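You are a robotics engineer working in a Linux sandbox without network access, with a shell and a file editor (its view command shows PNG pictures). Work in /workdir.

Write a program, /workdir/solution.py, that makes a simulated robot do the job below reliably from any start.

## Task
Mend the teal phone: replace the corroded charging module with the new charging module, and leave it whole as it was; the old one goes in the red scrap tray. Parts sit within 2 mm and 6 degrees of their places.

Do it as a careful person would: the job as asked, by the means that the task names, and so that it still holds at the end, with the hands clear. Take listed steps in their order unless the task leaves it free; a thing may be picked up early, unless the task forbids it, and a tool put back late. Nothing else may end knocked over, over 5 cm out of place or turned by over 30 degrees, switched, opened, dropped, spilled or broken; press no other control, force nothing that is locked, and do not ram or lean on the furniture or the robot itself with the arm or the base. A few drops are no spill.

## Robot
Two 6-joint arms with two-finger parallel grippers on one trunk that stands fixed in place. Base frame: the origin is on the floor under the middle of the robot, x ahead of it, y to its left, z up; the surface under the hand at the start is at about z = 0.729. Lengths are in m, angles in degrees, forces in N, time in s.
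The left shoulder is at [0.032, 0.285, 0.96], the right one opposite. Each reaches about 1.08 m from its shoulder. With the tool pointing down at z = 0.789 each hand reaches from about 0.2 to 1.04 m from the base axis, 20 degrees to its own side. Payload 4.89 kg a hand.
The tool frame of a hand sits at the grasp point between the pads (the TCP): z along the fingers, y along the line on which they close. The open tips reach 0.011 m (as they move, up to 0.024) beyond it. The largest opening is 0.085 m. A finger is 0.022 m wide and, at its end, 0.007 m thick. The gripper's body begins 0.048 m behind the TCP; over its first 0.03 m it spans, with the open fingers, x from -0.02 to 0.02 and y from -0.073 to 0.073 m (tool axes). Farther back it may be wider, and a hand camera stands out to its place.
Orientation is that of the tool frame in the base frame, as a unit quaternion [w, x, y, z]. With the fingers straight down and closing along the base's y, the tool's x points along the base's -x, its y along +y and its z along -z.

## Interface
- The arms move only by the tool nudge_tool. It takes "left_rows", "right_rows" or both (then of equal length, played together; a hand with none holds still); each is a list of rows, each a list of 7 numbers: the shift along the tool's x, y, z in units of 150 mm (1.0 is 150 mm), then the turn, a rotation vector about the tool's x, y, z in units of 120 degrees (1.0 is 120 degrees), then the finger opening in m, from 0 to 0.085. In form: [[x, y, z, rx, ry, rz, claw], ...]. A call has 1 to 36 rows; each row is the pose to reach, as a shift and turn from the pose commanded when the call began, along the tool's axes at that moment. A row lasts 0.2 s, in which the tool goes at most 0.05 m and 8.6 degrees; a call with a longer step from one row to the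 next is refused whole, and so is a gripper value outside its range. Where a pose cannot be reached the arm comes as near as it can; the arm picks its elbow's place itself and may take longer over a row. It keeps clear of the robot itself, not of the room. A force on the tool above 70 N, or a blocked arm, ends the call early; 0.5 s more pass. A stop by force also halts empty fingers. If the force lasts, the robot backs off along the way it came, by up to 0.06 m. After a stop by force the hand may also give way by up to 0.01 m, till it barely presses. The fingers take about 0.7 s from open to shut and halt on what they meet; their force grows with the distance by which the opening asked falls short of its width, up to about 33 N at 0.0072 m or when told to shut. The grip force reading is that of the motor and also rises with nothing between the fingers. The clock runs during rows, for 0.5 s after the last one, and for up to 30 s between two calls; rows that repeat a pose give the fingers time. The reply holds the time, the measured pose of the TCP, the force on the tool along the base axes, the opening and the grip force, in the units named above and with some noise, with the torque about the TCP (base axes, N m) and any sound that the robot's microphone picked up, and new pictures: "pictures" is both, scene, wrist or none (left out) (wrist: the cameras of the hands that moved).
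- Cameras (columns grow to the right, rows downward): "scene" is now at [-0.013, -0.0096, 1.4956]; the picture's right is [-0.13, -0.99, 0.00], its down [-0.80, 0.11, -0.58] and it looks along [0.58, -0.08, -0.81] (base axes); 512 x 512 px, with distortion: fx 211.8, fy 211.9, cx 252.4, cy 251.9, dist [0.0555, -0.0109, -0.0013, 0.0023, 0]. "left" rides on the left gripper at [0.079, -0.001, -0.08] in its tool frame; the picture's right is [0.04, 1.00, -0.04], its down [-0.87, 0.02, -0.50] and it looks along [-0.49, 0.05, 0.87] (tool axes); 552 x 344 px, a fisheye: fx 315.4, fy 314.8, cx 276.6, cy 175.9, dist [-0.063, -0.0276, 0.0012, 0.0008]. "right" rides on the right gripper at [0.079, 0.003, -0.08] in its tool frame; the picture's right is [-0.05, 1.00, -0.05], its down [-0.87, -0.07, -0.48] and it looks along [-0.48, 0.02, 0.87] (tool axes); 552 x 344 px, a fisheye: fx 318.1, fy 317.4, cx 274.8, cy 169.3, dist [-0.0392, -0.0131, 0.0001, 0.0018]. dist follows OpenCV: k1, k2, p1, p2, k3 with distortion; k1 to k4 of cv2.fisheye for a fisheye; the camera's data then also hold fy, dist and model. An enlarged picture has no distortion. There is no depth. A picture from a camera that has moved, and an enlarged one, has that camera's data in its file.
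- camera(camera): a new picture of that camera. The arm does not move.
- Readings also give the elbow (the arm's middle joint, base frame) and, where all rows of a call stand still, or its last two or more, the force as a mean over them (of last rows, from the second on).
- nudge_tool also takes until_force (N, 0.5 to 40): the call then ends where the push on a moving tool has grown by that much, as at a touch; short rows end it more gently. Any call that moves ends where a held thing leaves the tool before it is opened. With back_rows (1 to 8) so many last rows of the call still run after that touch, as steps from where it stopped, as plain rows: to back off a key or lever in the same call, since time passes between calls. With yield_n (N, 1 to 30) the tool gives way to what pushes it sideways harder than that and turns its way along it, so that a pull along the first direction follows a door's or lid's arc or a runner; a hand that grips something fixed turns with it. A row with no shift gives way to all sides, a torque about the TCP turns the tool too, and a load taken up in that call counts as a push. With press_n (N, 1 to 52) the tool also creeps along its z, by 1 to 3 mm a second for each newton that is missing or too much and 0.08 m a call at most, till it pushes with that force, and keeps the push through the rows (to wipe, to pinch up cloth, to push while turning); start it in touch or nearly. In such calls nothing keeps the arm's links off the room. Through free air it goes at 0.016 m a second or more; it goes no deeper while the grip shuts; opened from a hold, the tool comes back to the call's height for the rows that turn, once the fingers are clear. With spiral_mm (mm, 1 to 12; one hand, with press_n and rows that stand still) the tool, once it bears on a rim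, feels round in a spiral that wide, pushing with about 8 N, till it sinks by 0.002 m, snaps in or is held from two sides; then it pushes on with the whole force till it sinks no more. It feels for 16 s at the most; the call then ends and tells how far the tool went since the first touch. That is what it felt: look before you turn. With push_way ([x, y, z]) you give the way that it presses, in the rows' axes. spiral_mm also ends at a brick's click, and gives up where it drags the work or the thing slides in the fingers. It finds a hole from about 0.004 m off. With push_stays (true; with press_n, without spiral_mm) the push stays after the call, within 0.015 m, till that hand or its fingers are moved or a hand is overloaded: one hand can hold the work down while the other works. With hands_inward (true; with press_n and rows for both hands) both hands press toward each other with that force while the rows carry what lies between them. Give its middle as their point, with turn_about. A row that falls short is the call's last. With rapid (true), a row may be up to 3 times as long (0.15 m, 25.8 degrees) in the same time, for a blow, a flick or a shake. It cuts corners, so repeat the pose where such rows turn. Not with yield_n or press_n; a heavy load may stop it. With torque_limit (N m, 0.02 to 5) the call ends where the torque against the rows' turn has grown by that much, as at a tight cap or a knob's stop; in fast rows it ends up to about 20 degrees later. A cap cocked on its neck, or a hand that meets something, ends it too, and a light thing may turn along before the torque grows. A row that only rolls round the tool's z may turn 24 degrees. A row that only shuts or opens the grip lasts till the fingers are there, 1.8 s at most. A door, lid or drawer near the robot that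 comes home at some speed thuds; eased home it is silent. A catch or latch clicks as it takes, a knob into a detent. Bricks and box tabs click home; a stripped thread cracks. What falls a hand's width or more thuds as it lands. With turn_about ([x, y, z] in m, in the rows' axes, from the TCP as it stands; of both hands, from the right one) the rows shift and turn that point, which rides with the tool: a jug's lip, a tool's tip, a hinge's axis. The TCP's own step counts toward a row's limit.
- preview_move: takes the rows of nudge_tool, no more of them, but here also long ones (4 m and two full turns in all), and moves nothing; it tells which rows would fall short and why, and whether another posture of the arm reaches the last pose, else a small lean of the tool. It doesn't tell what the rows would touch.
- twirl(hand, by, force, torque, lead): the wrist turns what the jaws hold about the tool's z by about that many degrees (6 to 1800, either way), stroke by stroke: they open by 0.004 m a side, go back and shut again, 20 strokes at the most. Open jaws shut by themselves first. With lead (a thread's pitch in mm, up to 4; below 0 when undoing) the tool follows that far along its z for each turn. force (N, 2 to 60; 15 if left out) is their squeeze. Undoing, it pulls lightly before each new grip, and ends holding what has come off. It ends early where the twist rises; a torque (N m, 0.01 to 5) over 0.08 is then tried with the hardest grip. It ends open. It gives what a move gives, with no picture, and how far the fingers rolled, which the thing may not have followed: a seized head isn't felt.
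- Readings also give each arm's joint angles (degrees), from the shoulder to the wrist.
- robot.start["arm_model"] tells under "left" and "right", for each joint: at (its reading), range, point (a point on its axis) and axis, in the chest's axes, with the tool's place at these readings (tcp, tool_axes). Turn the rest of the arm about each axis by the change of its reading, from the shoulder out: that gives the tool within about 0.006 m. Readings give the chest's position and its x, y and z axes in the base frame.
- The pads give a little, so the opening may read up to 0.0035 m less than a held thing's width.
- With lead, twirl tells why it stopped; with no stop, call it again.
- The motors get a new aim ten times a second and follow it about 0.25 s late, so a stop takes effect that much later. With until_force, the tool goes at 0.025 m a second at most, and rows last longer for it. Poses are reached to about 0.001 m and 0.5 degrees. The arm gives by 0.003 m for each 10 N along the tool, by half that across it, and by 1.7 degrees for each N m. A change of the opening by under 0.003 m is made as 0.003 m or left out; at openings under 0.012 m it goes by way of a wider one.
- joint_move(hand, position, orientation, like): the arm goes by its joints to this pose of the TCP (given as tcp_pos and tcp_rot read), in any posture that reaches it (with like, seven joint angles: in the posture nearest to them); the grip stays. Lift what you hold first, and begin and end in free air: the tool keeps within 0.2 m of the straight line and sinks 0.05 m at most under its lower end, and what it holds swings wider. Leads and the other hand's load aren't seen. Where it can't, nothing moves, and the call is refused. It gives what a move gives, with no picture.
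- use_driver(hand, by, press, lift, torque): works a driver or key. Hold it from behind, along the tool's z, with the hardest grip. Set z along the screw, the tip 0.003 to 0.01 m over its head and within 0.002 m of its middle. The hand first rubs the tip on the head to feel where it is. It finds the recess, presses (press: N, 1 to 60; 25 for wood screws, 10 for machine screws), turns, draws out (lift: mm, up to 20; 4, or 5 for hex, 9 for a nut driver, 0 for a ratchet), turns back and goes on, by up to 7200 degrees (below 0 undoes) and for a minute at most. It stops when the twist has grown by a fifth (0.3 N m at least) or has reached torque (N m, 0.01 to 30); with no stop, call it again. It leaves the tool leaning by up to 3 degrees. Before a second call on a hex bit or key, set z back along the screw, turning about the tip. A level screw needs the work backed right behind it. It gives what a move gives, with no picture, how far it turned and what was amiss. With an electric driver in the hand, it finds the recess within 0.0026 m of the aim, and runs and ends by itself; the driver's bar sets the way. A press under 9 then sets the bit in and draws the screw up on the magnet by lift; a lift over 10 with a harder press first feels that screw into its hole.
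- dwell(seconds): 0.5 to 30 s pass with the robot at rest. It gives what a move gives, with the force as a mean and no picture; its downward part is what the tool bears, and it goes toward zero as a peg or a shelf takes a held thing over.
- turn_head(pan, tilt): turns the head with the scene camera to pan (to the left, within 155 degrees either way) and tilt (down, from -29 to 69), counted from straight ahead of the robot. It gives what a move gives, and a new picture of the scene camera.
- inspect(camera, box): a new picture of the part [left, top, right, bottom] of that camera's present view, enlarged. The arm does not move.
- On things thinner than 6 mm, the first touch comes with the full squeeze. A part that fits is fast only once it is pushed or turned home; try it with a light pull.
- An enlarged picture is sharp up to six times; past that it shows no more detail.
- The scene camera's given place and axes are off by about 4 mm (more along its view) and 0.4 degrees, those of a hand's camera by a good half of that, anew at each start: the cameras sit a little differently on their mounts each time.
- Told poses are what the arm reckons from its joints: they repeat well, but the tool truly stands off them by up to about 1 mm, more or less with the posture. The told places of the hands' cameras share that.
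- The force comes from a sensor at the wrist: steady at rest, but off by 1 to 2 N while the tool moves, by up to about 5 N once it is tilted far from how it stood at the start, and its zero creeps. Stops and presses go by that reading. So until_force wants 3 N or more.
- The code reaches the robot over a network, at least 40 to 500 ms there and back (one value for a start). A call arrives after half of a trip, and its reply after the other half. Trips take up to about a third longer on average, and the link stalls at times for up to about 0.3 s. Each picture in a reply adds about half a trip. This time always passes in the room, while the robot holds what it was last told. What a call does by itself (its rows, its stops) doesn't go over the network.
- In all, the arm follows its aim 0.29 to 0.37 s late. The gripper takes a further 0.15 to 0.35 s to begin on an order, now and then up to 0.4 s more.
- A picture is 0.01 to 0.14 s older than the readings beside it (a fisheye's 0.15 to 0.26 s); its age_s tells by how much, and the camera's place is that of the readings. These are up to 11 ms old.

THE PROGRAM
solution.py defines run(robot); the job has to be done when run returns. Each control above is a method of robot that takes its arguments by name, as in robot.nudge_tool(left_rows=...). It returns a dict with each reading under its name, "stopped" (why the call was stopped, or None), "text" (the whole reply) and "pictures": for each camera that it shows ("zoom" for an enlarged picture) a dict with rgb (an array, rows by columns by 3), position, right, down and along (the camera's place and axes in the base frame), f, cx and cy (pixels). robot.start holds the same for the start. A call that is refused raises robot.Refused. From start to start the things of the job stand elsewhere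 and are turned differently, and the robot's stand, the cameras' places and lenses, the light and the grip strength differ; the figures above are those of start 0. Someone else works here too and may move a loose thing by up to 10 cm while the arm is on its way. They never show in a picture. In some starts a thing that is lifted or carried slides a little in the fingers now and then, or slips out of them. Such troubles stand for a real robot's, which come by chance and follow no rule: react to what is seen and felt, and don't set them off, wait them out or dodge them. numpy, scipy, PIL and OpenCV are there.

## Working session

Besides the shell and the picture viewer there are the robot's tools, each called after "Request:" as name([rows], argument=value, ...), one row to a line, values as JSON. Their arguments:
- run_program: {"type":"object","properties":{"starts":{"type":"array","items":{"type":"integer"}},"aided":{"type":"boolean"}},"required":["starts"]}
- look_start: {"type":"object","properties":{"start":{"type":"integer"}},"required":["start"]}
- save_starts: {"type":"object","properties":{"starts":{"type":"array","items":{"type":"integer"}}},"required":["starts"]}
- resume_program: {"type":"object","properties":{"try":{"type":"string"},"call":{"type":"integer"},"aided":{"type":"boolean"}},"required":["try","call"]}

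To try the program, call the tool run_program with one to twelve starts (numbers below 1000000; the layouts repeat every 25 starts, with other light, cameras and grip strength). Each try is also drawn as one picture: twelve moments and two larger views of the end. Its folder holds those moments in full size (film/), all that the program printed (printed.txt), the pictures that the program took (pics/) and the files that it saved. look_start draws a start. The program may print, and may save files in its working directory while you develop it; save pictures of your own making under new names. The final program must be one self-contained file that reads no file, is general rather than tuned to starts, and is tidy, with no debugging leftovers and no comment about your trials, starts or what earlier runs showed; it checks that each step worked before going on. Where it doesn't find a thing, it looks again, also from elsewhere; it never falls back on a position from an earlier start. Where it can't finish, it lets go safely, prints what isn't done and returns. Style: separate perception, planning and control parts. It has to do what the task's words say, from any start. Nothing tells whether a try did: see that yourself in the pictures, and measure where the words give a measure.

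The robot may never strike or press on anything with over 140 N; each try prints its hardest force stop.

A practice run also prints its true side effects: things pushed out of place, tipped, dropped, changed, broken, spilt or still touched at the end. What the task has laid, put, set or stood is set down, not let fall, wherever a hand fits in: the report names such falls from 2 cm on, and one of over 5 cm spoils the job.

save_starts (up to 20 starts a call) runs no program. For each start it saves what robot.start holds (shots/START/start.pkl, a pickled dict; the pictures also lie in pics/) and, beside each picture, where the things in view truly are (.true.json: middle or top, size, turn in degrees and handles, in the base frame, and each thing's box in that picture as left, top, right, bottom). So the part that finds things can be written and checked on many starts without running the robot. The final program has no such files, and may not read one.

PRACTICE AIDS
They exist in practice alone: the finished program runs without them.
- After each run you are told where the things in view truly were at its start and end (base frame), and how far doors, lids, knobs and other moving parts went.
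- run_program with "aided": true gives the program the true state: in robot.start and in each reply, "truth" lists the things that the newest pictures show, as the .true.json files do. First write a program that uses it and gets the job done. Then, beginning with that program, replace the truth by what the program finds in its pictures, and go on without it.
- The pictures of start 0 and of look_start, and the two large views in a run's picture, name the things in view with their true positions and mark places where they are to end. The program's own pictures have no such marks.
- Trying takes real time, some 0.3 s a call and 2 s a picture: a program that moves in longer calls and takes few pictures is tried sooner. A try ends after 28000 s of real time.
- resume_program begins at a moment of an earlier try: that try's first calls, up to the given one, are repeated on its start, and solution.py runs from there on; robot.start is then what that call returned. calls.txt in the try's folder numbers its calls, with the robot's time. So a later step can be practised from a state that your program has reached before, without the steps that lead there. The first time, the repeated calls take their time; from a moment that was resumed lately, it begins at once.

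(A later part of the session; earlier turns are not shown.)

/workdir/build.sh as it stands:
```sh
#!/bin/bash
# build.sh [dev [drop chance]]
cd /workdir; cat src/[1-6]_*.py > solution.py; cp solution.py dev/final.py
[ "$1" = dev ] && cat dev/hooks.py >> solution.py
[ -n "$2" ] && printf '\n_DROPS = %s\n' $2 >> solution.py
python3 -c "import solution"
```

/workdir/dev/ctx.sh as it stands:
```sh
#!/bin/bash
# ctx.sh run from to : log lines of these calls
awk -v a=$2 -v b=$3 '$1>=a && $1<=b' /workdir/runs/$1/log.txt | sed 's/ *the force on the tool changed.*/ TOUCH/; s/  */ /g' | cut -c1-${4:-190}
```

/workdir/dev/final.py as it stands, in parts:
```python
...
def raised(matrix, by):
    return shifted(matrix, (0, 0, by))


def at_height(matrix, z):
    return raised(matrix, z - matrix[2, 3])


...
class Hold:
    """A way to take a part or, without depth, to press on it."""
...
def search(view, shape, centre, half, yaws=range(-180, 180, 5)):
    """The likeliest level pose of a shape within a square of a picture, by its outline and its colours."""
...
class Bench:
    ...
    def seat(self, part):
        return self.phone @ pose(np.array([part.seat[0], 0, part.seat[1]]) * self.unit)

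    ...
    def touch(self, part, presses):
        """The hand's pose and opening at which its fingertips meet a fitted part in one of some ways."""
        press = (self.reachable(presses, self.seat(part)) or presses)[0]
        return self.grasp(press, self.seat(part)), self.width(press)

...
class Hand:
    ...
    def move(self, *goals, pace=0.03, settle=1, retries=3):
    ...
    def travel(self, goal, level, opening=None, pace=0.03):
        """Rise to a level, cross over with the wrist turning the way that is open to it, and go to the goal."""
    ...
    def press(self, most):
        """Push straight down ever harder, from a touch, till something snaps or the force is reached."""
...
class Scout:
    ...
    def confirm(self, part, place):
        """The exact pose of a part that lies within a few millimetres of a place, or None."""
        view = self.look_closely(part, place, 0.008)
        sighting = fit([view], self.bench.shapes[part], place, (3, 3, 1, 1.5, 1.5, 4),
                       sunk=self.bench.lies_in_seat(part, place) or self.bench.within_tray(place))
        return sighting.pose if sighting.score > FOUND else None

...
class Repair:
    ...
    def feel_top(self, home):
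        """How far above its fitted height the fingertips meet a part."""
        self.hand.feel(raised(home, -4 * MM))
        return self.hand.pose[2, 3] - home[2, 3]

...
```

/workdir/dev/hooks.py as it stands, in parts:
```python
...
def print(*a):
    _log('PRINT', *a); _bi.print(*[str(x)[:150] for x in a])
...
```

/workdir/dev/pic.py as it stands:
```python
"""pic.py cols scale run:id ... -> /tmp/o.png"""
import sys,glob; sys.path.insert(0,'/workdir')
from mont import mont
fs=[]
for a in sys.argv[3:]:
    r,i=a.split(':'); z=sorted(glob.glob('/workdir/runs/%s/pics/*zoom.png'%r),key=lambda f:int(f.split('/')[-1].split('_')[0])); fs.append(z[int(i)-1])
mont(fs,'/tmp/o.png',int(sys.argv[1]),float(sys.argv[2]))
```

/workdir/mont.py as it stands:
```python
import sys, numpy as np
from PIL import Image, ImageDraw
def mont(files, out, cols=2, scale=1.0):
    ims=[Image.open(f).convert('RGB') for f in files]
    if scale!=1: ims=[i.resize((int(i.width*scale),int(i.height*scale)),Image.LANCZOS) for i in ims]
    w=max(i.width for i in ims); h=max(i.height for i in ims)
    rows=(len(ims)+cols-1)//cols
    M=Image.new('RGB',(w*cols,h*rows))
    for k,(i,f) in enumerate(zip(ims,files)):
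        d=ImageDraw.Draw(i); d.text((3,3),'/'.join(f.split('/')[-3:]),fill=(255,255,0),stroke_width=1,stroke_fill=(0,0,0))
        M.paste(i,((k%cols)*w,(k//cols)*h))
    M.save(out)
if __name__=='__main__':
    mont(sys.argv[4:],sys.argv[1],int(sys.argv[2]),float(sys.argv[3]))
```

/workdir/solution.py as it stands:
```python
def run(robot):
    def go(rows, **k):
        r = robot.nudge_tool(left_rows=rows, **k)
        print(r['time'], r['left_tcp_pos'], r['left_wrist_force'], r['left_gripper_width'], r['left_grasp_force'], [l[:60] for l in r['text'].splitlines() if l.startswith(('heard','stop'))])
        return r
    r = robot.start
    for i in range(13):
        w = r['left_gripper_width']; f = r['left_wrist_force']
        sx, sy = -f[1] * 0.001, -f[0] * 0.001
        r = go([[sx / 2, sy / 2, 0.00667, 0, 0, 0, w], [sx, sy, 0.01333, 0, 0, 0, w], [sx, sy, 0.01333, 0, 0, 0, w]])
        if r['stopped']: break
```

Request:
resume_program(try="041_start88", call=176)

```text
start 88: the program ran to its end; ended at 361 s after 13 calls; force stops 0; side effects: cp strip is still touched; picture: runs/046_start88/film.png
truly, at the start (base frame, m): phone body middle [0.868, 0.13, 0.754], turned -94.0 degrees; charging module middle [0.846, -0.008, 0.743], turned -85.0 degrees; teal back cover middle [0.868, 0.13, 0.757], turned -94.0 degrees; scrap top [0.926, -0.091, 0.737], turned -103.0 degrees; phone holder middle [0.868, 0.13, 0.742], turned -94.0 degrees
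truly, at the end (base frame, m): phone body middle [0.867, 0.13, 0.754], turned -94.0 degrees; charging module middle [0.824, 0.133, 0.755], turned -94.0 degrees; link strip middle [0.866, 0.13, 0.756], turned -93.0 degrees; speaker box middle [0.705, -0.006, 0.729], turned -94.0 degrees; flat battery middle [0.672, 0.239, 0.728], turned -94.0 degrees; teal back cover middle [0.654, 0.107, 0.731], turned -94.0 degrees; corroded charging module middle [0.931, -0.095, 0.739], turned -60.0 degrees; scrap top [0.926, -0.091, 0.737], turned -103.0 degrees; phone holder middle [0.867, 0.13, 0.742], turned -94.0 degrees; port repair parts board middle [0.9, 0.125, 0.733], turned -85.0 degrees; red scrap tray middle [0.926, -0.091, 0.742], turned -103.0 degrees; port repair leaflet middle [1.168, 0.148, 0.858], turned -85.0 degrees
340.4 [0.8672, 0.1301, 0.7803] [-0.2, 0.2, 3.6] 0.0564 0.4 []
341.8 [0.8674, 0.1301, 0.7801] [-0.8, 0.4, 7.1] 0.0567 1.8 []
343.2 [0.8675, 0.13, 0.7797] [-2.2, 0.6, 11.0] 0.0577 4.1 []
344.6 [0.8674, 0.13, 0.7797] [-0.7, 1.0, 12.2] 0.0577 3.7 []
346.0 [0.8675, 0.13, 0.7795] [-1.2, -0.9, 15.2] 0.058 5.3 []
347.4 [0.8677, 0.13, 0.7792] [-2.2, -1.0, 18.7] 0.0583 7.0 []
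348.8 [0.8677, 0.1302, 0.7791] [-0.7, -1.0, 22.3] 0.0589 8.3 []
350.1 [0.8679, 0.1301, 0.779] [-1.7, 1.3, 25.4] 0.0592 9.9 []
351.5 [0.8681, 0.1301, 0.7788] [-2.2, -0.3, 29.1] 0.0595 11.0 []
354.2 [0.8684, 0.1301, 0.7768] [-0.4, -1.3, 29.2] 0.0635 11.8 ['heard: snap']
356.2 [0.8685, 0.13, 0.7756] [0.2, 0.7, 28.7] 0.0673 13.3 []
358.2 [0.8671, 0.1301, 0.7729] [-4.2, 0.2, 29.0] 0.0716 16.0 []
360.5 [0.8656, 0.1299, 0.7644] [-3.8, -1.6, 17.0] 0.0763 10.9 []
```

```bash
cd /workdir && python3 - <<'E'
import glob,re
# widths and forces during strip presses
for f in sorted(glob.glob('runs/04[01]_*/log.txt')+glob.glob('runs/03[568]_*/log.txt')):
    L=open(f).read().splitlines(); on=False; out=[]
    for l in L:
        if '-press_home link strip' in l: on=True; out.append('|'); k=0; continue
        if on and 'proud' in l:
            k+=1; out.append('p'+l.split()[-1])
            if k==2: on=False
        if on and k==1 and ' mv' in l:
            m=re.search(r'w (\S+)/(\S+) g (\S+) f \[(.*?)\]',l); out.append('%+.1f/%.0f%s'%(float(m[1])-float(m[2]),float(m[4].split()[2]),'S' if 'snap' in l else ''))
    print(f.split('/')[1],' '.join(out)[:170])
E
```

```text
035_start100 | p1.3 -0.3/4 +0.7/8 +0.7/9S -0.3/0 -0.3/0 -0.3/1 p0.3
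035_start101 | p0.9 +0.8/4 +1.7/5S +0.5/0 +0.5/1 +0.5/1 p-0.1
035_start102 | p1.0 -0.2/4 +0.2/8 +0.6/11 +0.6/11S -0.2/-0 -0.2/0 -0.2/0 p0.2
035_start103 
035_start104 | p1.4 +0.6/4 +0.8/6S +0.1/-0 +0.6/0 +0.6/1 p0.4
035_start105 | p1.4 +0.5/5 +0.5/8S +0.1/0 +0.1/1 +0.1/1 p0.1
035_start106 | p1.3 +0.0/4 +0.4/8 +0.8/10 +0.8/12S -0.3/-1 +0.0/1 +0.0/1 p0.0
035_start107 | p1.1 +0.7/5 +1.0/8S +0.3/0 +0.7/1 +0.7/1 p-0.1
035_start108 | p1.3 +0.1/4 +0.4/8 +0.7/10S +0.1/-0 +0.1/1 +0.1/1 p0.1
035_start109 | p1.2 -0.1/4 +0.5/6S -0.1/0 -0.1/1 -0.1/1 p-0.0
036_start103 | p1.1 +0.9/4 +1.2/7 -3.0/12S +0.2/-0 +0.2/-0 +0.2/0 +0.2/0 p0.2
036_start125 | p1.0 +0.9/4 +0.9/7S +0.6/-1 +0.9/0 +0.9/1 p0.0
036_start126 | p1.1 +0.9/5 +1.3/9 -2.4/14S +0.9/1 +0.5/1 +0.5/2 +0.5/1 p0.0
036_start127 | p1.4 -0.1/4 +0.3/8 +0.7/12 +1.1/14 -1.3/18S +0.3/0 +0.3/0 +0.3/1 +0.3/1 p0.1
036_start128 | p1.0 -0.4/4 +0.4/8 +0.4/12 +0.4/13S -0.4/0 -0.4/2 -0.4/1 p0.1
036_start129 | p1.2 +0.6/4 +0.9/8 +0.9/9 -2.1/15S +0.2/-0 +0.6/-0 +0.6/0 +0.6/1 p-0.2
036_start130 | p1.4 +0.1/4 +0.5/7S +0.1/-0 +0.1/0 +0.1/0 p0.3
036_start131 | p0.9 +0.8/4 +0.8/7S -0.1/-0 +0.4/1 -0.1/1 p-0.1
036_start132 | p1.3 +0.7/4 -2.9/9S +0.1/-0 +0.1/0 +0.1/1 p-0.2
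036_start133 | p1.3 +0.2/4 +0.9/8 +0.9/10 -1.4/14S -1.4/-0 -0.4/-1 -0.4/-0 -0.4/0 p-0.0
036_start134 | p1.2 +0.5/5 +0.8/8 -1.3/12S -1.3/-0 +0.8/-0 +0.8/1 +0.8/1 p-0.3
038_start13 | p0.9 +0.7/4 +0.7/6S +0.3/0 +0.3/1 +0.3/1 p-0.0
038_start150 | p-0.1 +0.0/5 +0.0/8 +0.0/13 +0.0/16 +0.0/21 +0.0/23 +0.0/27 +0.0/30 +0.0/34 +0.0/39 +0.0/42 +0.0/46 +0.0/50 +0.0/-0 +0.0/1 +0.0/1 p-0.1
038_start152 | p0.1 +0.0/5 +0.0/9 +0.0/13 +0.0/17 +0.0/21 +0.0/23 +0.0/27 +0.0/31 +0.0/35 +0.0/39 +0.0/43 +0.0/47 +0.0/51 +0.0/0 +0.0/1 +0.0/1 p0.3
038_start153 | p0.1 +0.0/4 +0.0/8 +0.0/13 +0.0/16 +0.0/20 +0.0/21 +0.0/26 +0.0/29 +0.0/33 +0.0/37 +0.0/40 +0.0/44 +0.0/48 +0.0/52 +0.0/0 +0.0/1 +0.0/1 p0.1
038_start36 | p1.0 +0.4/4 +0.9/8 +1.1/10S +0.4/0 +0.4/1 +0.4/1 p-0.1
038_start37 | p1.2 +0.4/5 +1.0/9 +1.0/10 -1.1/17S -2.6/-0 +0.4/-0 +0.4/0 +0.4/0 p0.1
038_start39 | p1.3 +0.7/4 +1.0/8S +0.0/-0 +0.7/1 +0.0/1 p-0.0
040_start13 
041_start151 | p1.5 -0.5/5 +0.3/7S -0.5/0 -0.5/1 -0.5/1 p0.4
041_start155 | p1.5 +0.2/4 +1.0/8 +1.8/10S -0.2/0 -0.2/-1 -0.2/1 -0.2/0 p0.3
041_start159 | p1.3 +0.4/4 +0.8/8 +0.8/10S +0.4/0 +0.4/1 +0.4/1 p-0.1
041_start178 | p1.5 -0.4/4 +0.5/8 +0.8/10S -0.4/0 -0.4/1 -0.4/1 p0.3
041_start38 | p1.0 +0.5/5 +1.0/9 -2.5/12S +0.3/0 +0.3/1 +0.3/2 +0.3/2 p-0.0
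041_start61 | p1.5 +0.4/4 +0.9/8 +1.1/12 +1.6/16S +1.1/-1 +1.1/-0 -2.5/2 -2.5/1 p0.9
041_start62 | p1.2 +0.4/4 +1.2/9 +7.9/6S +0.4/-0 +0.4/0 +0.4/0 p-0.0
041_start63 | p1.1 +0.8/3 +1.1/7 -3.3/10S +0.4/-0 +0.4/0 +0.4/1 p-0.2
041_start64 | p1.1 +0.6/4 +0.0/6S -0.3/-1 -0.3/0 -0.3/0 p-0.0
041_start88 | p1.4 -0.2/4 +0.1/7 +1.1/11 +0.7/12 -0.2/-0S -0.2/-0 -0.2/0 -0.1/1 | p0.4 -0.2/4 +0.1/7 +0.7/11 +0.7/14 +1.1/17 -1.4/23 -1.4/25 -1.4/28 -1.4/32 -1.1/35 +11.3/30 -1.1/40 
```

```bash
cd /workdir && for r in 038_start150 038_start152 038_start153; do echo $r; grep -n -E "== put_in|snap|proud|rest " runs/$r/log.txt | sed 's/  */ /g' | cut -c1-150 | sed -n '/put_in link/,/put_in back/p'; done; dev/ctx.sh 041_start88 195 210 150
```

```text
038_start150
456:206 397.7 == put_in link strip
550:224 434.6 rest -1.5
559:231 446.5 proud -0.1
576:247 470.6 proud -0.1
578:248 471.6 == put_in speaker box
598:262 499.7 rest -0.0
605:266 504.7 == put_in speaker box
612:271 513.5 proud 1.3
617:276 520.4 mv tip (-42.0 -0.2 11.6 | 0.1 -8.2 0.2) err [-0.13 -0.5 -8.3 ] w 0.0/0.0 g 30 f [-2. -0.9 18. ] heard: snap 
621:279 525.8 proud -0.1
623:280 526.8 == put_in battery
643:294 554.4 rest 0.0
652:301 566.9 proud 1.3
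656:305 572.3 mv tip (10.0 0.1 13.6 | 0.0 -18.2 0.0) err [-0.45 -0.48 -6.69] w 0.0/0.0 g 31 f [ 0.1 -2.7 14.6] heard: snap, snap 
660:308 577.6 proud 0.1
662:309 578.6 == put_in back cover
038_start152
315:151 296.9 == put_in link strip
378:170 338.1 rest -2.2
381:172 341.6 == put_in link strip
436:186 367.8 rest -0.4
446:194 381.5 proud 0.1
463:210 406.3 proud 0.3
465:211 407.3 == put_in speaker box
485:225 434.5 rest -0.6
494:232 446.5 proud 1.3
502:240 457.9 mv tip (-52.6 0.1 10.1 | -0.1 -0.5 0.1) err [ -2.23 -1.4 -14.39] w 0.0/0.0 g 30 f [-2.7 -2.5 30.8] heard: snap 
506:243 463.9 proud 0.1
508:244 464.9 == put_in battery
528:258 493.1 rest 0.2
537:265 505.0 proud 1.3
541:269 510.6 mv tip (10.3 0.3 11.3 | 0.0 -6.0 0.2) err [-0.41 -0.31 -6.7 ] w 0.0/0.0 g 30 f [-1.5 -0.1 13.5] heard: snap, snap 
545:272 516.0 proud 0.2
547:273 517.1 == put_in back cover
038_start153
435:186 335.5 == put_in link strip
490:200 362.4 rest -0.3
497:204 367.1 == put_in link strip
553:219 387.6 rest -0.1
562:226 398.6 proud 0.1
580:243 422.6 proud 0.1
582:244 423.5 == put_in speaker box
641:262 456.2 rest 0.2
650:269 467.4 proud 1.1
656:275 475.0 mv tip (-37.8 0.5 10.5 | -0.2 -6.1 0.1) err [ -0.85 -0.94 -10.41] w 0.0/0.0 g 26 f [-2.9 -0.2 21.3] heard: snap 
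660:278 480.1 proud 0.0
662:279 481.0 == put_in battery
682:293 506.8 rest -0.6
691:300 518.2 proud 1.1
695:304 523.2 mv tip (10.5 0.1 12.7 | 0.1 -16.4 -0.2) err [-0.39 -0.41 -7. ] w 0.0/0.0 g 26 f [-2.3 -1.9 13.8] heard: snap, snap 
699:307 528.2 proud 0.1
701:308 529.1 == put_in back cover
195 373.3 mvL tip (-0.1 -0.1 7.8 | 90.0 -0.2 -0.3) err [ -2. 0.58 -13.7 ] w 55.2/56.6 g 10 f [-0.1 -0.2 24.6] stops so far: 1, the hardest at 70 N 
196 374.7 mvL tip (-0.1 -0.1 7.8 | 90.0 -0.2 -0.3) err [ -2.14 0.51 -15.7 ] w 55.2/56.6 g 9 f [-1. 0.1 28.1] stops so far: 1, the hardest at 70 N 
197 376.1 mvL tip (-0.1 -0.1 7.7 | 90.0 -0.2 -0.3) err [ -2.41 0.48 -17.6 ] w 55.2/56.6 g 10 f [-2. 0.4 31.8] stops so far: 1, the hardest at 70 N 
198 377.4 mvL tip (0.0 -0.1 7.7 | 90.0 -0.0 -0.3) err [ -2.93 0.49 -19.5 ] w 55.5/56.6 g 11 f [-2.1 0.6 35. ] stops so far: 1, the hardest at 70 N 
199 379.5 mvL tip (-0.4 -0.0 6.8 | 90.0 -0.2 -0.5) err [ -2.86 0.44 -17.4 ] w 67.9/56.6 g 9 f [-2.3 1.3 30.3] stops so far: 1, the hardest at 70 N 
200 381.1 mvL tip (-0.5 -0.1 7.6 | 90.0 -0.0 -0.5) err [ -3.23 0.59 -23.4 ] w 55.5/56.6 g 13 f [-2. 0.6 39.8] stops so far: 1, the hardest at 70 N 
201 383.1 mvL tip (-0.9 0.1 7.1 | 90.0 -0.2 -0.6) err [ -3.25 0.53 -23.9 ] w 59.5/56.6 g 16 f [-3.3 0.3 42. ] stops so far: 1, the hardest at 70 N 
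202 384.5 mvL tip (-1.2 -0.1 7.2 | 89.9 -0.0 -1.0) err [ -3.46 0.63 -25.9 ] w 60.1/56.6 g 17 f [-3. 0.8 44.1] stops so far: 1, the hardest at 70 N 
203 387.1 mvL tip (-0.7 -0.2 8.2 | 90.0 -0.1 -0.1) err [0. 0. 0.] w 53.9/56.6 g 0 f [0.1 0.1 0.3] stops so far: 1, the hardest at 70 N ): the held thi
204 388.3 mvL tip (-0.7 -0.3 10.9 | 90.0 -0.1 -0.1) err [-0.02 0.31 -0.3 ] w 57.3/56.6 g 0 f [ 0.7 -0.1 -0.5] stops so far: 1, the hardest at 70 N 
205 390.2 mvL F tip (-0.9 -0.1 8.5 | 90.0 -0.2 0.0) err [ 0.08 0.2 -0. ] w 57.3/56.6 g 0 f [-0.1 0.2 0.3] stops so far: 1, the hardest at 70 N : TOUCH
206 391.6 mvL F tip (-0.9 -0.1 8.5 | 90.0 -0.2 0.0) err [ 0.08 0.2 -0. ] w 57.3/56.6 g 0 f [0.1 0. 0.2] stops so far: 1, the hardest at 70 N : TOUCH
206 391.6 proud 0.3
207 392.6 mvL tip (-1.0 -0.1 22.2 | 90.0 -0.2 0.0) err [0.17 0.19 0.8 ] w 57.3/56.6 g 0 f [ 0.9 0.6 -0.2] stops so far: 1, the hardest at 70 N 
207 392.6 == put_in speaker box
208 396.8 mvL tip (-153.9 -147.1 24.6 | 0.0 0.1 0.3) err [-0.32 0.61 0. ] w 63.9/63.8 g 0 f [0.5 0.5 0. ] stops so far: 1, the hardest at 70 N 
209 396.8 fit speaker box [35] score 0.96 seat (-106.8 -146.2 -28.1 | 0.0 -0.6 0.0) chg (0.0 0.5 -0.1 | 0.2 -0.6 0.1) 
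209 396.8 -grasp speaker box
210 399.1 mvL tip (-153.9 -145.9 22.3 | 0.0 0.1 0.3) err [-0.34 -0.09 0.2 ] w 55.2/54.8 g 0 f [ 0.5 0.7 -0.4] stops so far: 1, the hardest at 70 N 
```

```bash
cd /workdir && grep -n "fit link strip" runs/041_start88/log.txt | cut -c1-100; python3 dev/pic.py 2 1.2 041_start88:16 041_start88:33
```

```text
136: 76 152.3   fit link strip [16] score 0.84 seat (-0.3 -0.1 -0.6 | 0.0 -0.5 0.2) chg (-0.3 -0.1 -
147: 84 167.4   fit link strip [17] score 0.96 seat (-216.4 195.3 13.7 | -0.1 1.2 0.0) chg (-0.2 -0.
312:157 301.9   fit link strip [31] score 0.93 seat (-215.8 195.2 -28.1 | -0.1 -0.3 0.2) chg (-0.2 -
323:165 318.1   fit link strip [32] score 0.96 seat (-0.4 -0.5 12.9 | 0.6 0.7 0.2) chg (-0.2 0.1 0.7
334:173 329.9   fit link strip [33] score 0.83 seat (0.2 0.2 0.8 | 1.6 -0.3 0.6) chg (0.1 0.1 0.4 | 
351:185 353.7   fit link strip [34] score 0.83 seat (-0.2 -0.2 -0.3 | 0.2 -0.0 0.3) chg (-0.4 -0.3 -
```

View /tmp/o.png

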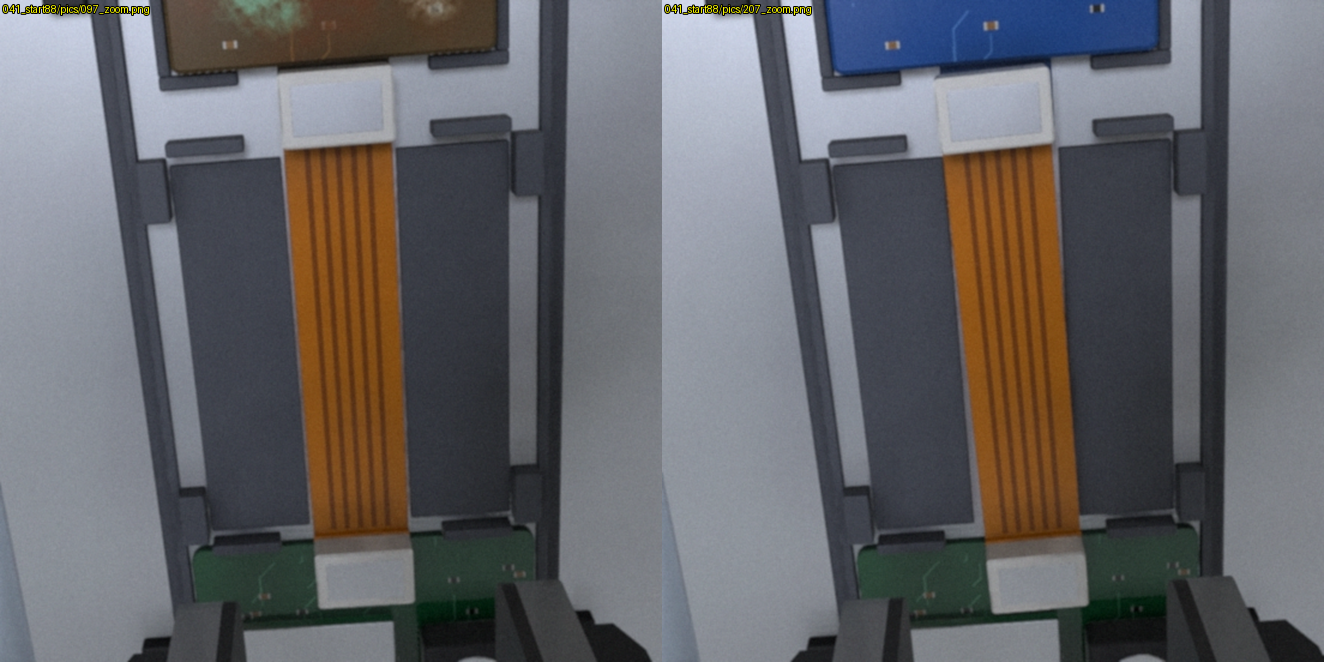

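```bash
cd /workdir && cat > /tmp/mid.py <<'E'
def go(rep):
    b, hand = rep.bench, rep.hand
    hand.move(raised(hand.pose, 0.01))
    home, opening = b.touch(STRIP, (Hold(0, 6.55),))
    hand.travel(raised(home, 6 * MM), b.travel_level, opening)
    hand.sounds = ""
    p = rep.feel_top(home); hand.press(48); p2 = rep.feel_top(home)
    hand.move(at_height(home, b.travel_level), settle=0)
    print(p, p2, hand.sounds)
    rep.scout.confirm(STRIP, b.seat(STRIP))
E
python3 dev/resume.py 041_start88:176 /tmp/mid.py
```

```text
041_start88 real call 176
 step 9 fit the link strip held None
```

Request:
resume_program(try="041_start88", call=176)

```text
start 88: the program ran to its end; ended at 370 s after 15 calls; force stops 0; side effects: none; picture: runs/047_start88/film.png
truly, at the start (base frame, m): phone body middle [0.868, 0.13, 0.754], turned -94.0 degrees; charging module middle [0.846, -0.008, 0.743], turned -85.0 degrees; teal back cover middle [0.868, 0.13, 0.757], turned -94.0 degrees; scrap top [0.926, -0.091, 0.737], turned -103.0 degrees; phone holder middle [0.868, 0.13, 0.742], turned -94.0 degrees
truly, at the end (base frame, m): phone body middle [0.867, 0.13, 0.754], turned -94.0 degrees; charging module middle [0.824, 0.133, 0.755], turned -94.0 degrees; link strip middle [0.866, 0.13, 0.756], turned -93.0 degrees; speaker box middle [0.705, -0.006, 0.729], turned -94.0 degrees; flat battery middle [0.672, 0.239, 0.728], turned -94.0 degrees; teal back cover middle [0.654, 0.107, 0.731], turned -94.0 degrees; corroded charging module middle [0.931, -0.095, 0.739], turned -60.0 degrees; scrap top [0.926, -0.091, 0.737], turned -103.0 degrees
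0.001484374332594074 0.000584374332594062 heard: snap
The phone is mended and the corroded module lies in the scrap tray.
```

```bash
cd /workdir && dev/ctx.sh 047_start88 0 40 170
```

```text
 1 340.2 mvL tip (0.2 -0.1 19.4 | 89.8 -0.1 -0.2) err [-0.5 0.1 0. ] w 56.4/56.6 g 0 f [ 1.1 0.5 -0.6] 
 2 341.2 mvL tip (0.1 -0.0 22.3 | 89.8 -0.1 -0.1) err [-0.5 0. 0.5] w 56.4/56.6 g 0 f [ 1. 0.2 -1.1] 
 3 346.6 mvL tip (-0.2 0.0 8.2 | 0.0 0.2 -0.1) err [-0.73 -0.01 0.02] w 0.0/0.0 g 32 f [ 0.5 -0.1 0.4] 
 4 348.9 mvL F tip (0.0 0.2 3.8 | 0.0 0.2 -0.1) err [-0.76 -0.21 0.02] w 0.0/0.0 g 30 f [0.5 0.1 1.5] : TOUCH
 5 350.6 mvL F tip (-0.4 0.2 3.7 | 0.0 0.2 -0.1) err [-0.37 -0.21 0.01] w 0.0/0.0 g 30 f [ 0.4 -0.7 1.1] : TOUCH
 5 350.6 proud 1.5
 6 351.8 mvL tip (-0.2 0.2 3.6 | 0.0 0.2 -0.1) err [-0.57 -0.21 -1.89] w 0.0/0.0 g 30 f [ 0.1 -0.3 3.8] 
 7 353.2 mvL tip (0.0 0.2 3.4 | 0.0 0.2 -0.1) err [-0.81 -0.15 -3.69] w 0.0/0.0 g 30 f [-1.6 0.4 7.8] 
 8 354.6 mvL tip (-0.3 -0.0 2.1 | 0.0 -0.2 -0.1) err [-0.61 0.22 -4.39] w 0.0/0.0 g 30 f [-0.6 0.1 8.9] heard: snap 
 9 356.1 mvL tip (-0.3 -0.0 5.4 | 0.1 -0.0 -0.1) err [-0.37 -0.01 0.31] w 0.0/0.0 g 32 f [ 0.3 0.3 -0.8] 
 10 358.2 mvL F tip (-0.5 -0.0 2.8 | 0.1 -0.0 -0.1) err [-0.23 -0.01 0. ] w 0.0/0.0 g 30 f [ 0.3 -0.6 0.3] : TOUCH
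 11 359.7 mvL F tip (-0.5 -0.0 2.8 | 0.1 -0.0 -0.1) err [-0.23 -0.01 0. ] w 0.0/0.0 g 30 f [ 0.3 -0.4 0.8] : TOUCH
 11 359.7 proud 0.6
 12 360.7 mvL tip (-0.9 0.1 17.6 | 0.1 -0.1 -0.1) err [ 0.17 -0.11 1. ] w 0.0/0.0 g 32 f [ 1.1 -0.2 -0.6] 
 12 360.7 PRINT 0.001484374332594074 0.000584374332594062 heard: snap
 13 363.5 mvL tip (26.7 0.2 29.8 | 0.0 -0.2 -0.1) err [ 0.45 -0.25 0.23] w 28.8/29.2 g 0 f [ 0.7 0.5 -0.5] 
 14 363.5 fit link strip [1] score 0.82 seat (-0.1 -0.3 -0.2 | 0.9 -0.1 0.3) chg (-0.1 -0.3 -0.2 | 0.9 -0.1 0.3) 
 14 363.5 PRINT The phone is mended and the corroded module lies in the scrap tray.
 14 363.5 -let_go
 15 369.4 mvL tip (-439.0 152.4 424.0 | 3.5 -0.1 0.0) err [1.1 0.3 1.2] w 28.8/29.2 g 0 f [ 1.1 0.1 -0.3] 
 15 369.4 real 32 s cpu 0 s pics 1
```

```bash
cd /workdir && ls runs/041_start88; cat dev/screws_later.py; cat dev/replay.py | head -60; for f in runs/03[5-9]_*/log.txt runs/04[01]_*/log.txt; do python3 - $f <<'E'
import sys,re
L=open(sys.argv[1]).read().splitlines(); out=[]; fresh=True
for l in L:
    if '== ' in l: cur=l.split('== ')[1]
    if 'PRINT Trying' in l: 
        fresh=False; bad=cur if 'cur' in dir() else ''
        if 'no longer' in l: out.append('TRAY')
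    if '-hunt' in l and (fresh or bad!=cur): out.append(cur)
if out: print(sys.argv[1].split('/')[1],out)
E
done
```

```text
calls.pkl
calls.txt
film
film.png
log.txt
pics
printed.txt
solution.py
state176.pkl
import sys; sys.path.insert(0,'/workdir/dev')
from views import *
m=module('/workdir/dev/final.py')
for run in sys.argv[1:]:
    V,b=views(m,run); print(run)
    for i,d in V.items():
        if d['cam']=='scene' or i<8: continue
        v=view(m,d); out=[]
        for s in m.SCREWS:
            p=m.apply(b.phone,s*b.unit)
            if not v.shows(p[None])[0]: continue
            px=m.find_screw(v,p,0.006)
            if px is not None:
                ray=m.apply(v.pose,np.r_[(px-v.centre)/v.focal,1]); q=v.slide(ray,p[2]); out.append('%s:%s'%(np.sign(s[:2]).astype(int),((q-p)@b.phone[:3,:3])[:2].round(4)*1000))
        if out: print('  ',i,*out)
"""Offline replay of a recorded run: cases(run) -> list of fit/search inputs usable with the current source."""
import pickle, glob, sys, os, importlib.util, numpy as np, cv2, tempfile
from PIL import Image
np.set_printoptions(precision=2, suppress=True, linewidth=220)
def module(path, name='m'):
    spec = importlib.util.spec_from_file_location(name, path); m = importlib.util.module_from_spec(spec); sys.modules[name] = m; spec.loader.exec_module(m); return m
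class End(BaseException): pass
class Fake:
    class Refused(Exception): pass
    def __init__(s, run):
        st, s.calls = pickle.load(open(run + '/calls.pkl', 'rb')); s.i = 0
        s.zooms = sorted(glob.glob(run + '/pics/*_zoom.png'), key=lambda f: int(os.path.basename(f).split('_')[0])); s.z = 0
        s.start = s.fill(st)
    def fill(s, r):
        r = dict(r); r['pictures'] = {k: dict(v) for k, v in r['pictures'].items()}
        for k, p in r['pictures'].items():
            if k == 'zoom':
                p['file'] = s.zooms[s.z]; p['rgb'] = np.array(Image.open(s.zooms[s.z]).convert('RGB')); s.z += 1
            else: p['rgb'] = np.zeros(p['rgb'], np.uint8)
        return r
    def __getattr__(s, n):
        def f(**k):
            if s.i >= len(s.calls): raise End()
            m, _, r = s.calls[s.i]; s.i += 1
            assert m == n, (m, n, s.i)
            if isinstance(r, str): raise s.Refused(r)
            return s.fill(r)
        return f
def cases(run):
    run = os.path.abspath(run); cache = run + '/cases.pkl'
    if os.path.exists(cache): return pickle.load(open(cache, 'rb'))
    m = module(run + '/solution.py', 'old'); out = []; m._DROPS = 0
    init = m.View.__init__
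    def vinit(v, picture, camera, *a, **k):
        init(v, picture, camera, *a, **k); v.pic = {k: x for k, x in picture.items() if k != 'rgb'}
        v.handstate = (camera.hand.pose, camera.hand.width) if camera.hand else None
    m.View.__init__ = vinit
    vd = lambda v: dict(pic=v.pic, hand=v.handstate, correction=v.camera.correction.copy(), balance=v.camera.balance.copy(), id=v.id, cam=v.camera.name)
    def rec(name):
        old = getattr(m, name)
        def new(views, *a, **k):
            r = old(views, *a, **k); b = m._S['rep'].bench
            p = m._name(a[0]) if isinstance(a[0], m.Shape) else None
            t = m._S['truth'].get(m._TN[p.name]) if p else None
            fr = sys._getframe(1); callers = []
            while fr is not None: callers.append(fr.f_code.co_name); fr = fr.f_back
            out.append(dict(kind=name, run=os.path.basename(run), call=m._S['call'], views=[vd(v) for v in (views if isinstance(views, list) else [views])], part=p.name if p else None,
                            args=[x for x in a if not isinstance(x, m.Shape)], kw=k, scale=b.scale if b else None, phone=b.phone if b else None, callers=[c for c in callers if c not in ('new', '<genexpr>', '<listcomp>')][:4],
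                            truth=t[0] if t else None, fresh=bool(t) and t[1] == m._S['call'], alltruth={k: v[0] for k, v in m._S['truth'].items()},
                            pose=getattr(r, 'pose', None), score=getattr(r, 'score', None)))
            return r
        setattr(m, name, new)
    for n in ('fit', 'search', 'find_tray', 'find_screw', 'find_free_mat'):
        if hasattr(m, n): rec(n)
    cwd = os.getcwd(); os.chdir(tempfile.mkdtemp()); so = sys.stdout; sys.stdout = open(os.devnull, 'w')
    try: m._run(m._Robot(Fake(run)))
    except End: pass
    finally: os.chdir(cwd); sys.stdout = so
    pickle.dump(out, open(cache, 'wb')); return out
class O: pass
035_start100 ['put_in new module']
035_start101 ['put_in new module']
035_start102 ['put_in new module']
035_start104 ['put_in new module']
035_start105 ['put_in new module', 'put_in back cover']
035_start106 ['put_in new module']
035_start107 ['put_in new module']
035_start108 ['put_in new module']
035_start109 ['put_in new module']
036_start103 ['put_in new module']
036_start125 ['put_in new module']
036_start126 ['put_in new module']
036_start127 ['put_in new module']
036_start128 ['put_in new module']
036_start129 ['put_in new module']
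036_start130 ['put_in new module']
036_start131 ['put_in new module']
036_start132 ['put_in new module']
036_start133 ['put_in new module']
036_start134 ['put_in new module']
038_start13 ['put_in new module', 'put_in back cover']
038_start150 ['put_in new module', 'put_in link strip']
038_start152 ['put_in new module']
038_start153 ['put_in new module', 'put_in speaker box']
038_start36 ['scrap corroded module', 'put_in new module']
038_start37 ['put_in new module']
038_start39 ['put_in new module']
041_start151 ['put_in new module']
041_start155 ['put_in new module']
041_start159 ['put_in new module']
041_start178 ['put_in new module']
041_start38 ['put_in new module']
041_start61 ['scrap corroded module', 'put_in new module', 'put_in back cover']
041_start62 ['scrap corroded module', 'put_in new module']
041_start63 ['scrap corroded module', 'put_in new module']
041_start64 ['put_in new module']
041_start88 ['scrap corroded module', 'put_in new module']
```

```bash
cd /workdir && python3 - <<'E'
import glob,re,collections
D=collections.defaultdict(list)
for f in sorted(glob.glob('runs/0[1-4]*_*/log.txt')):
    L=open(f).read(); sc=re.findall(r'scale (\S+)',L)
    if not sc: continue
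    on=None; row={}
    for l in L.splitlines():
        if '-press_home' in l: on=l.split('-press_home ')[1]; last=0; continue
        if on and ' mv' in l:
            m=re.search(r' f \[(.*?)\]',l)
            if not m: continue
            fz=float(m[1].split()[2])
            if 'snap' in l: row[on]=(last+2); D[on].append(last+2); on=None
            last=fz
        if '==' in l: on=None
    n=int(f.split('start')[1].split('/')[0])
    if n in (38,63,88,86,89,113,138,163,13): print(f.split('/')[1],sc[-1],{k[:6]:round(v) for k,v in row.items()})
import numpy as np
for k,v in D.items(): print(k,len(v),np.percentile(v,[0,5,25,50,75,90,95,100]).round(0))
E
for r in runs/044_*; do echo $r; cut -c1-200 $r/printed.txt | head -12; done
```

```text
038_start13 0.9028 {'new mo': 20, 'link s': 6, 'speake': 25, 'batter': 19, 'back c': 12}
041_start38 0.9045 {'new mo': 29, 'link s': 11, 'speake': 18, 'batter': 20, 'back c': 26}
041_start63 0.9032 {'new mo': 21, 'link s': 9, 'speake': 17, 'batter': 19, 'back c': 12}
041_start88 0.8978 {'new mo': 20, 'link s': 14, 'speake': 13, 'batter': 9, 'back c': 24}
044_start113 0.9022 {}
044_start138 0.9032 {}
044_start163 0.9023 {}
044_start38 0.9044 {}
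044_start63 0.9031 {}
044_start86 0.9290 {}
044_start88 0.9004 {}
044_start89 0.9254 {}
new module 68 [14. 14. 19. 23. 26. 28. 29. 30.]
link strip 63 [ 6.  6.  6. 10. 11. 14. 14. 16.]
speaker box 64 [10. 14. 16. 19. 24. 26. 28. 30.]
battery 64 [ 9. 10. 14. 16. 18. 20. 21. 23.]
back cover 69 [12. 13. 17. 20. 23. 25. 25. 28.]
runs/044_start113
ine 1718, in new
    r = old(*a, **k)
  File "solution.py", line 1575, in take_out
    self.pick(part)
    ~~~~~~~~~^^^^^^
  File "solution.py", line 1406, in pick
    self.pull()
    ~~~~~~~~~^^
  File "solution.py", line 1784, in _pull
    _log('POP', s.held.name, 'max %.1f' % max(F), np.array(F[-4:]))
                                          ~~~^^^
ValueError: max() iterable argument is empty
runs/044_start138
ine 1718, in new
    r = old(*a, **k)
  File "solution.py", line 1575, in take_out
    self.pick(part)
    ~~~~~~~~~^^^^^^
  File "solution.py", line 1406, in pick
    self.pull()
    ~~~~~~~~~^^
  File "solution.py", line 1784, in _pull
    _log('POP', s.held.name, 'max %.1f' % max(F), np.array(F[-4:]))
                                          ~~~^^^
ValueError: max() iterable argument is empty
runs/044_start163
The phone is mended and the corroded module lies in the scrap tray.
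runs/044_start38
The phone is mended and the corroded module lies in the scrap tray.
runs/044_start63
Trying again: stopped in row 3 (left hand): the held thing left the tool; the commanded pose is now the measured one
The phone is mended and the corroded module lies in the scrap tray.
runs/044_start86
Trying again: stopped in row 3 (left hand): the held thing left the tool; the commanded pose is now the measured one
Trying again: the fingers did not close on the corroded module
The phone is mended and the corroded module lies in the scrap tray.
runs/044_start88
The phone is mended and the corroded module lies in the scrap tray.
runs/044_start89
The phone is mended and the corroded module lies in the scrap tray.
```

```bash
cd /workdir && for r in runs/044_*; do echo $r $(grep POP $r/log.txt | sed 's/.*POP//; s/  */ /g' | tr '\n' ';'); done; sed -n '/^def _pull/,$p' runs/044_start86/solution.py; n=$(grep -n "== scrap" runs/044_start86/log.txt | head -1 | cut -d: -f1); sed -n "$((n+8)),$((n+62))p" runs/044_start86/log.txt | sed 's/  */ /g' | cut -c1-170
```

```text
runs/044_start113 back cover max 14.1 [ 8.5 10.4 12. 14.1];', s.held.name, 'max %.1f' % max(F), np.array(F[-4:]));
runs/044_start138 back cover max 8.3 [1.9 5.2 8.3];', s.held.name, 'max %.1f' % max(F), np.array(F[-4:]));
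runs/044_start163 back cover max 14.0 [ 5.2 8.2 11.4 14. ]; battery max 8.4 [-0.2 2.8 5.8 8.4]; speaker box max 11.9 [ 2.8 5.9 8.8 11.9]; link strip max 4.7 [-0.4 2.2 4.7]; corroded module max 11.7 [ 2.6 5.5 8.6 11.7];
runs/044_start38 back cover max 17.0 [ 7.8 10.8 13.7 17. ]; battery max 8.5 [2.3 5.3 8.5]; speaker box max 4.8 [-0.6 2.1 4.8]; link strip max 4.8 [-0.7 2.2 4.8]; corroded module max 10.9 [ 1.7 5.1 8. 10.9];
runs/044_start63 back cover max 6.5 [1.1 3. 4.5 6.5]; battery max 8.8 [2.8 5.8 8.8]; speaker box max 6.8 [3.7 6.8]; link strip max 0.9 [0.3 0.3 0.7 0.2]; corroded module max 11.1 [ 2.5 5.1 8.2 11.1];
runs/044_start86 back cover max 11.4 [ 5.6 7.5 9.3 11.4]; battery max -0.3 [-0.3]; speaker box max 5.5 [1.7 5.5]; link strip max 2.4 [2.4]; corroded module max 14.4 [ 6.1 8.9 12.1 14.4];
runs/044_start88 back cover max 14.9 [ 5.9 8.8 11.9 14.9]; battery max 5.6 [-0. 2.8 5.6]; speaker box max 8.6 [1.4 3.2 5.8 8.6]; link strip max 1.8 [1.8]; corroded module max 8.7 [-0.2 2.6 5.6 8.7];
runs/044_start89 back cover max 11.9 [ 2.4 5.6 8.8 11.9]; battery max 6.3 [3. 6.3]; speaker box max 9.1 [3.1 5.9 9.1]; link strip max 4.9 [-0.4 2.4 4.9]; corroded module max 12.3 [ 2.8 5.8 9. 12.3];
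def _pull(s):
    h = s.hand; h.sounds = ''; z0 = h.pose[2, 3]; F = []
    for i in range(18):
        h.move(raised(h.aim, 1.0 * MM), pace=0.5 * MM)
        if 'pop' in h.sounds: break
        F.append(-h.force[2])
    _log('POP', s.held.name, 'max %.1f' % max(F), np.array(F[-4:]))
    h.move(at_height(h.aim, z0 + 0.016), pace=3 * MM); s.bench.fitted.remove(s.held)
Repair.pull = _pull
_st0 = Repair.steps
Repair.steps = lambda s: _st0(s)[:7] + [('m', lambda: (s.find(OLD_MODULE), s.pick(OLD_MODULE)))]
 6 8.8 tray 2 score 0.96 (861.5 -120.5 746.3 | 20.0 0.0 0.0) [[0.853, -0.117, 0.747], 21.0]
 6 8.8 hand left phone 0.804 tray 0.967 span 0.800
 7 11.2 mvL tip (-398.6 115.0 431.6 | 15.0 0.0 -0.0) err [-0.3 0.2 0.4] w 85.3/85.0 g 0 f [ 0.2 0.2 -0.1] 
 9 12.3 search 3 score 0.44 (792.2 95.5 757.0 | -10.0 0.0 0.0)
 9 12.3 search 3 score 0.44 (794.6 94.6 757.0 | -10.0 0.0 0.0)
 9 12.3 search 3 score 0.38 (785.4 92.9 757.0 | -15.0 0.0 0.0)
 9 12.3 balance scene [0.96 0.99 1.05] light 159
 10 19.4 mvL tip (39.2 3.1 102.1 | 5.1 -18.0 0.1) err [-0.09 -0.14 -0.2 ] w 11.6/12.0 g 0 f [ 0.5 -0.3 0.7] 
 11 19.4 search 4 score 0.25 (799.3 94.0 727.0 | -16.0 0.0 0.0)
 11 19.4 search 4 score 0.30 (797.2 94.3 733.0 | -14.0 0.0 0.0)
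 11 19.4 search 4 score 0.30 (795.1 94.6 739.0 | -14.0 0.0 0.0)
 11 19.4 search 4 score 0.29 (800.0 94.9 745.0 | -15.0 0.0 0.0)
 11 19.4 search 4 score 0.25 (794.4 91.7 751.0 | -16.0 0.0 0.0)
 11 19.4 search 4 score 0.27 (792.2 92.0 757.0 | -14.0 0.0 0.0)
 11 19.4 search 4 score 0.26 (786.6 92.3 763.0 | -15.0 0.0 0.0)
 11 19.4 search 4 score 0.25 (784.5 92.6 769.0 | -11.0 0.0 0.0)
 11 19.4 search 4 score 0.23 (778.9 96.4 775.0 | -12.0 0.0 0.0)
 11 19.4 search 4 score 0.21 (776.8 96.7 781.0 | -13.0 0.0 0.0)
 11 19.4 search 4 score 0.18 (771.2 104.1 787.0 | -14.0 0.0 0.0)
 11 19.4 balance left [0.97 1. 1.03] light 164
 11 19.4 no screw 4 [713.42 89.89 739. ]
 11 19.4 no screw 4 [725.2 137.14 739. ]
 12 23.5 mvL tip (-0.6 24.6 63.3 | 86.0 0.1 0.1) err [-0.27 -0.62 -0.6 ] w 11.6/12.0 g 0 f [-0.1 -0.1 0.3] 
 13 23.5 no screw 4 [713.42 89.89 739. ]
 13 23.5 no screw 4 [725.2 137.14 739. ]
 13 23.5 survey 6 (789.9 94.8 749.7 | -14.0 0.0 0.0) scale 0.9321 cam (0.0 -1.3 -0.9 | 0.0 -0.0 -0.0) miss 0.013
 14 27.2 mvL tip (-60.1 -3.6 28.2 | 1.0 -0.1 -0.2) err [0.01 0.33 0.21] w 11.6/12.0 g 0 f [ 0.3 0.1 -0.1] 
 15 27.2 no screw 4 [711.42 90.15 749.71]
 15 27.2 no screw 4 [722.71 135.56 749.71]
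 15 27.2 no screw 4 [857.06 53.96 749.71]
 15 27.2 no screw 4 [868.34 99.37 749.71]
 15 27.2 no screw 6 [857.06 53.96 749.71]
 15 27.2 no screw 6 [868.34 99.37 749.71]
 15 27.2 survey 6 (788.9 96.2 751.3 | -13.9 0.0 0.0) scale 0.9237 cam (1.3 -0.2 -0.1 | -0.0 0.0 -0.0) miss 0.017
 16 30.9 mvL tip (-6.9 -26.1 74.7 | -84.0 0.2 -0.1) err [ 0.77 -0.04 0.28] w 11.6/12.0 g 0 f [-0.2 0.3 -0.4] 
 17 30.9 no screw 4 [711.12 91.56 751.28]
 17 30.9 no screw 4 [722.24 136.58 751.28]
 17 30.9 no screw 4 [855.5 55.89 751.28]
 17 30.9 no screw 4 [866.62 100.9 751.28]
 17 30.9 no screw 6 [855.5 55.89 751.28]
 17 30.9 no screw 6 [866.62 100.9 751.28]
 17 30.9 survey 10 (789.1 96.2 751.1 | -13.8 0.0 0.0) scale 0.9262 cam (1.1 -0.2 -0.2 | -0.1 0.1 -0.0) miss 0.046
 18 34.6 mvL tip (93.9 1.6 35.1 | 1.2 0.1 -0.1) err [-0.5 -0.43 -0.33] w 11.6/12.0 g 0 f [ 0. 0.2 -0.2] 
 19 34.6 no screw 4 [711.12 91.31 751.07]
 19 34.6 no screw 4 [722.19 136.47 751.07]
 19 34.6 no screw 4 [855.96 55.84 751.07]
 19 34.6 no screw 4 [867.02 101. 751.07]
 19 34.6 no screw 6 [855.96 55.84 751.07]
 19 34.6 no screw 6 [867.02 101. 751.07]
 19 34.6 no screw 8 [711.12 91.31 751.07]
 19 34.6 no screw 8 [722.19 136.47 751.07]
 19 34.6 survey 12 (789.1 96.1 751.1 | -13.8 0.0 0.0) scale 0.9290 cam (1.3 -1.1 -1.1 | -0.1 -0.0 -0.3) miss 0.046
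 20 37.5 mvL tip (-6.4 -1.2 17.5 | 1.2 0.1 -0.1) err [-0.01 0.02 0.38] w 18.4/18.6 g 0 f [-0.3 0.3 0.3] 
 21 40.0 mvL F tip (-6.4 -1.1 10.4 | 1.1 0.1 -0.1) err [-0.01 -0.09 -0. ] w 18.4/18.6 g 0 f [-0.1 0.1 0.8] ): the force on the tool changed by as muc
 22 41.3 mvL F tip (-6.4 -1.1 10.4 | 1.1 0.1 -0.1) err [-0.01 -0.09 -0. ] w 18.4/18.6 g 0 f [-0.1 0. 0.6] : the force on the tool changed by as much
```

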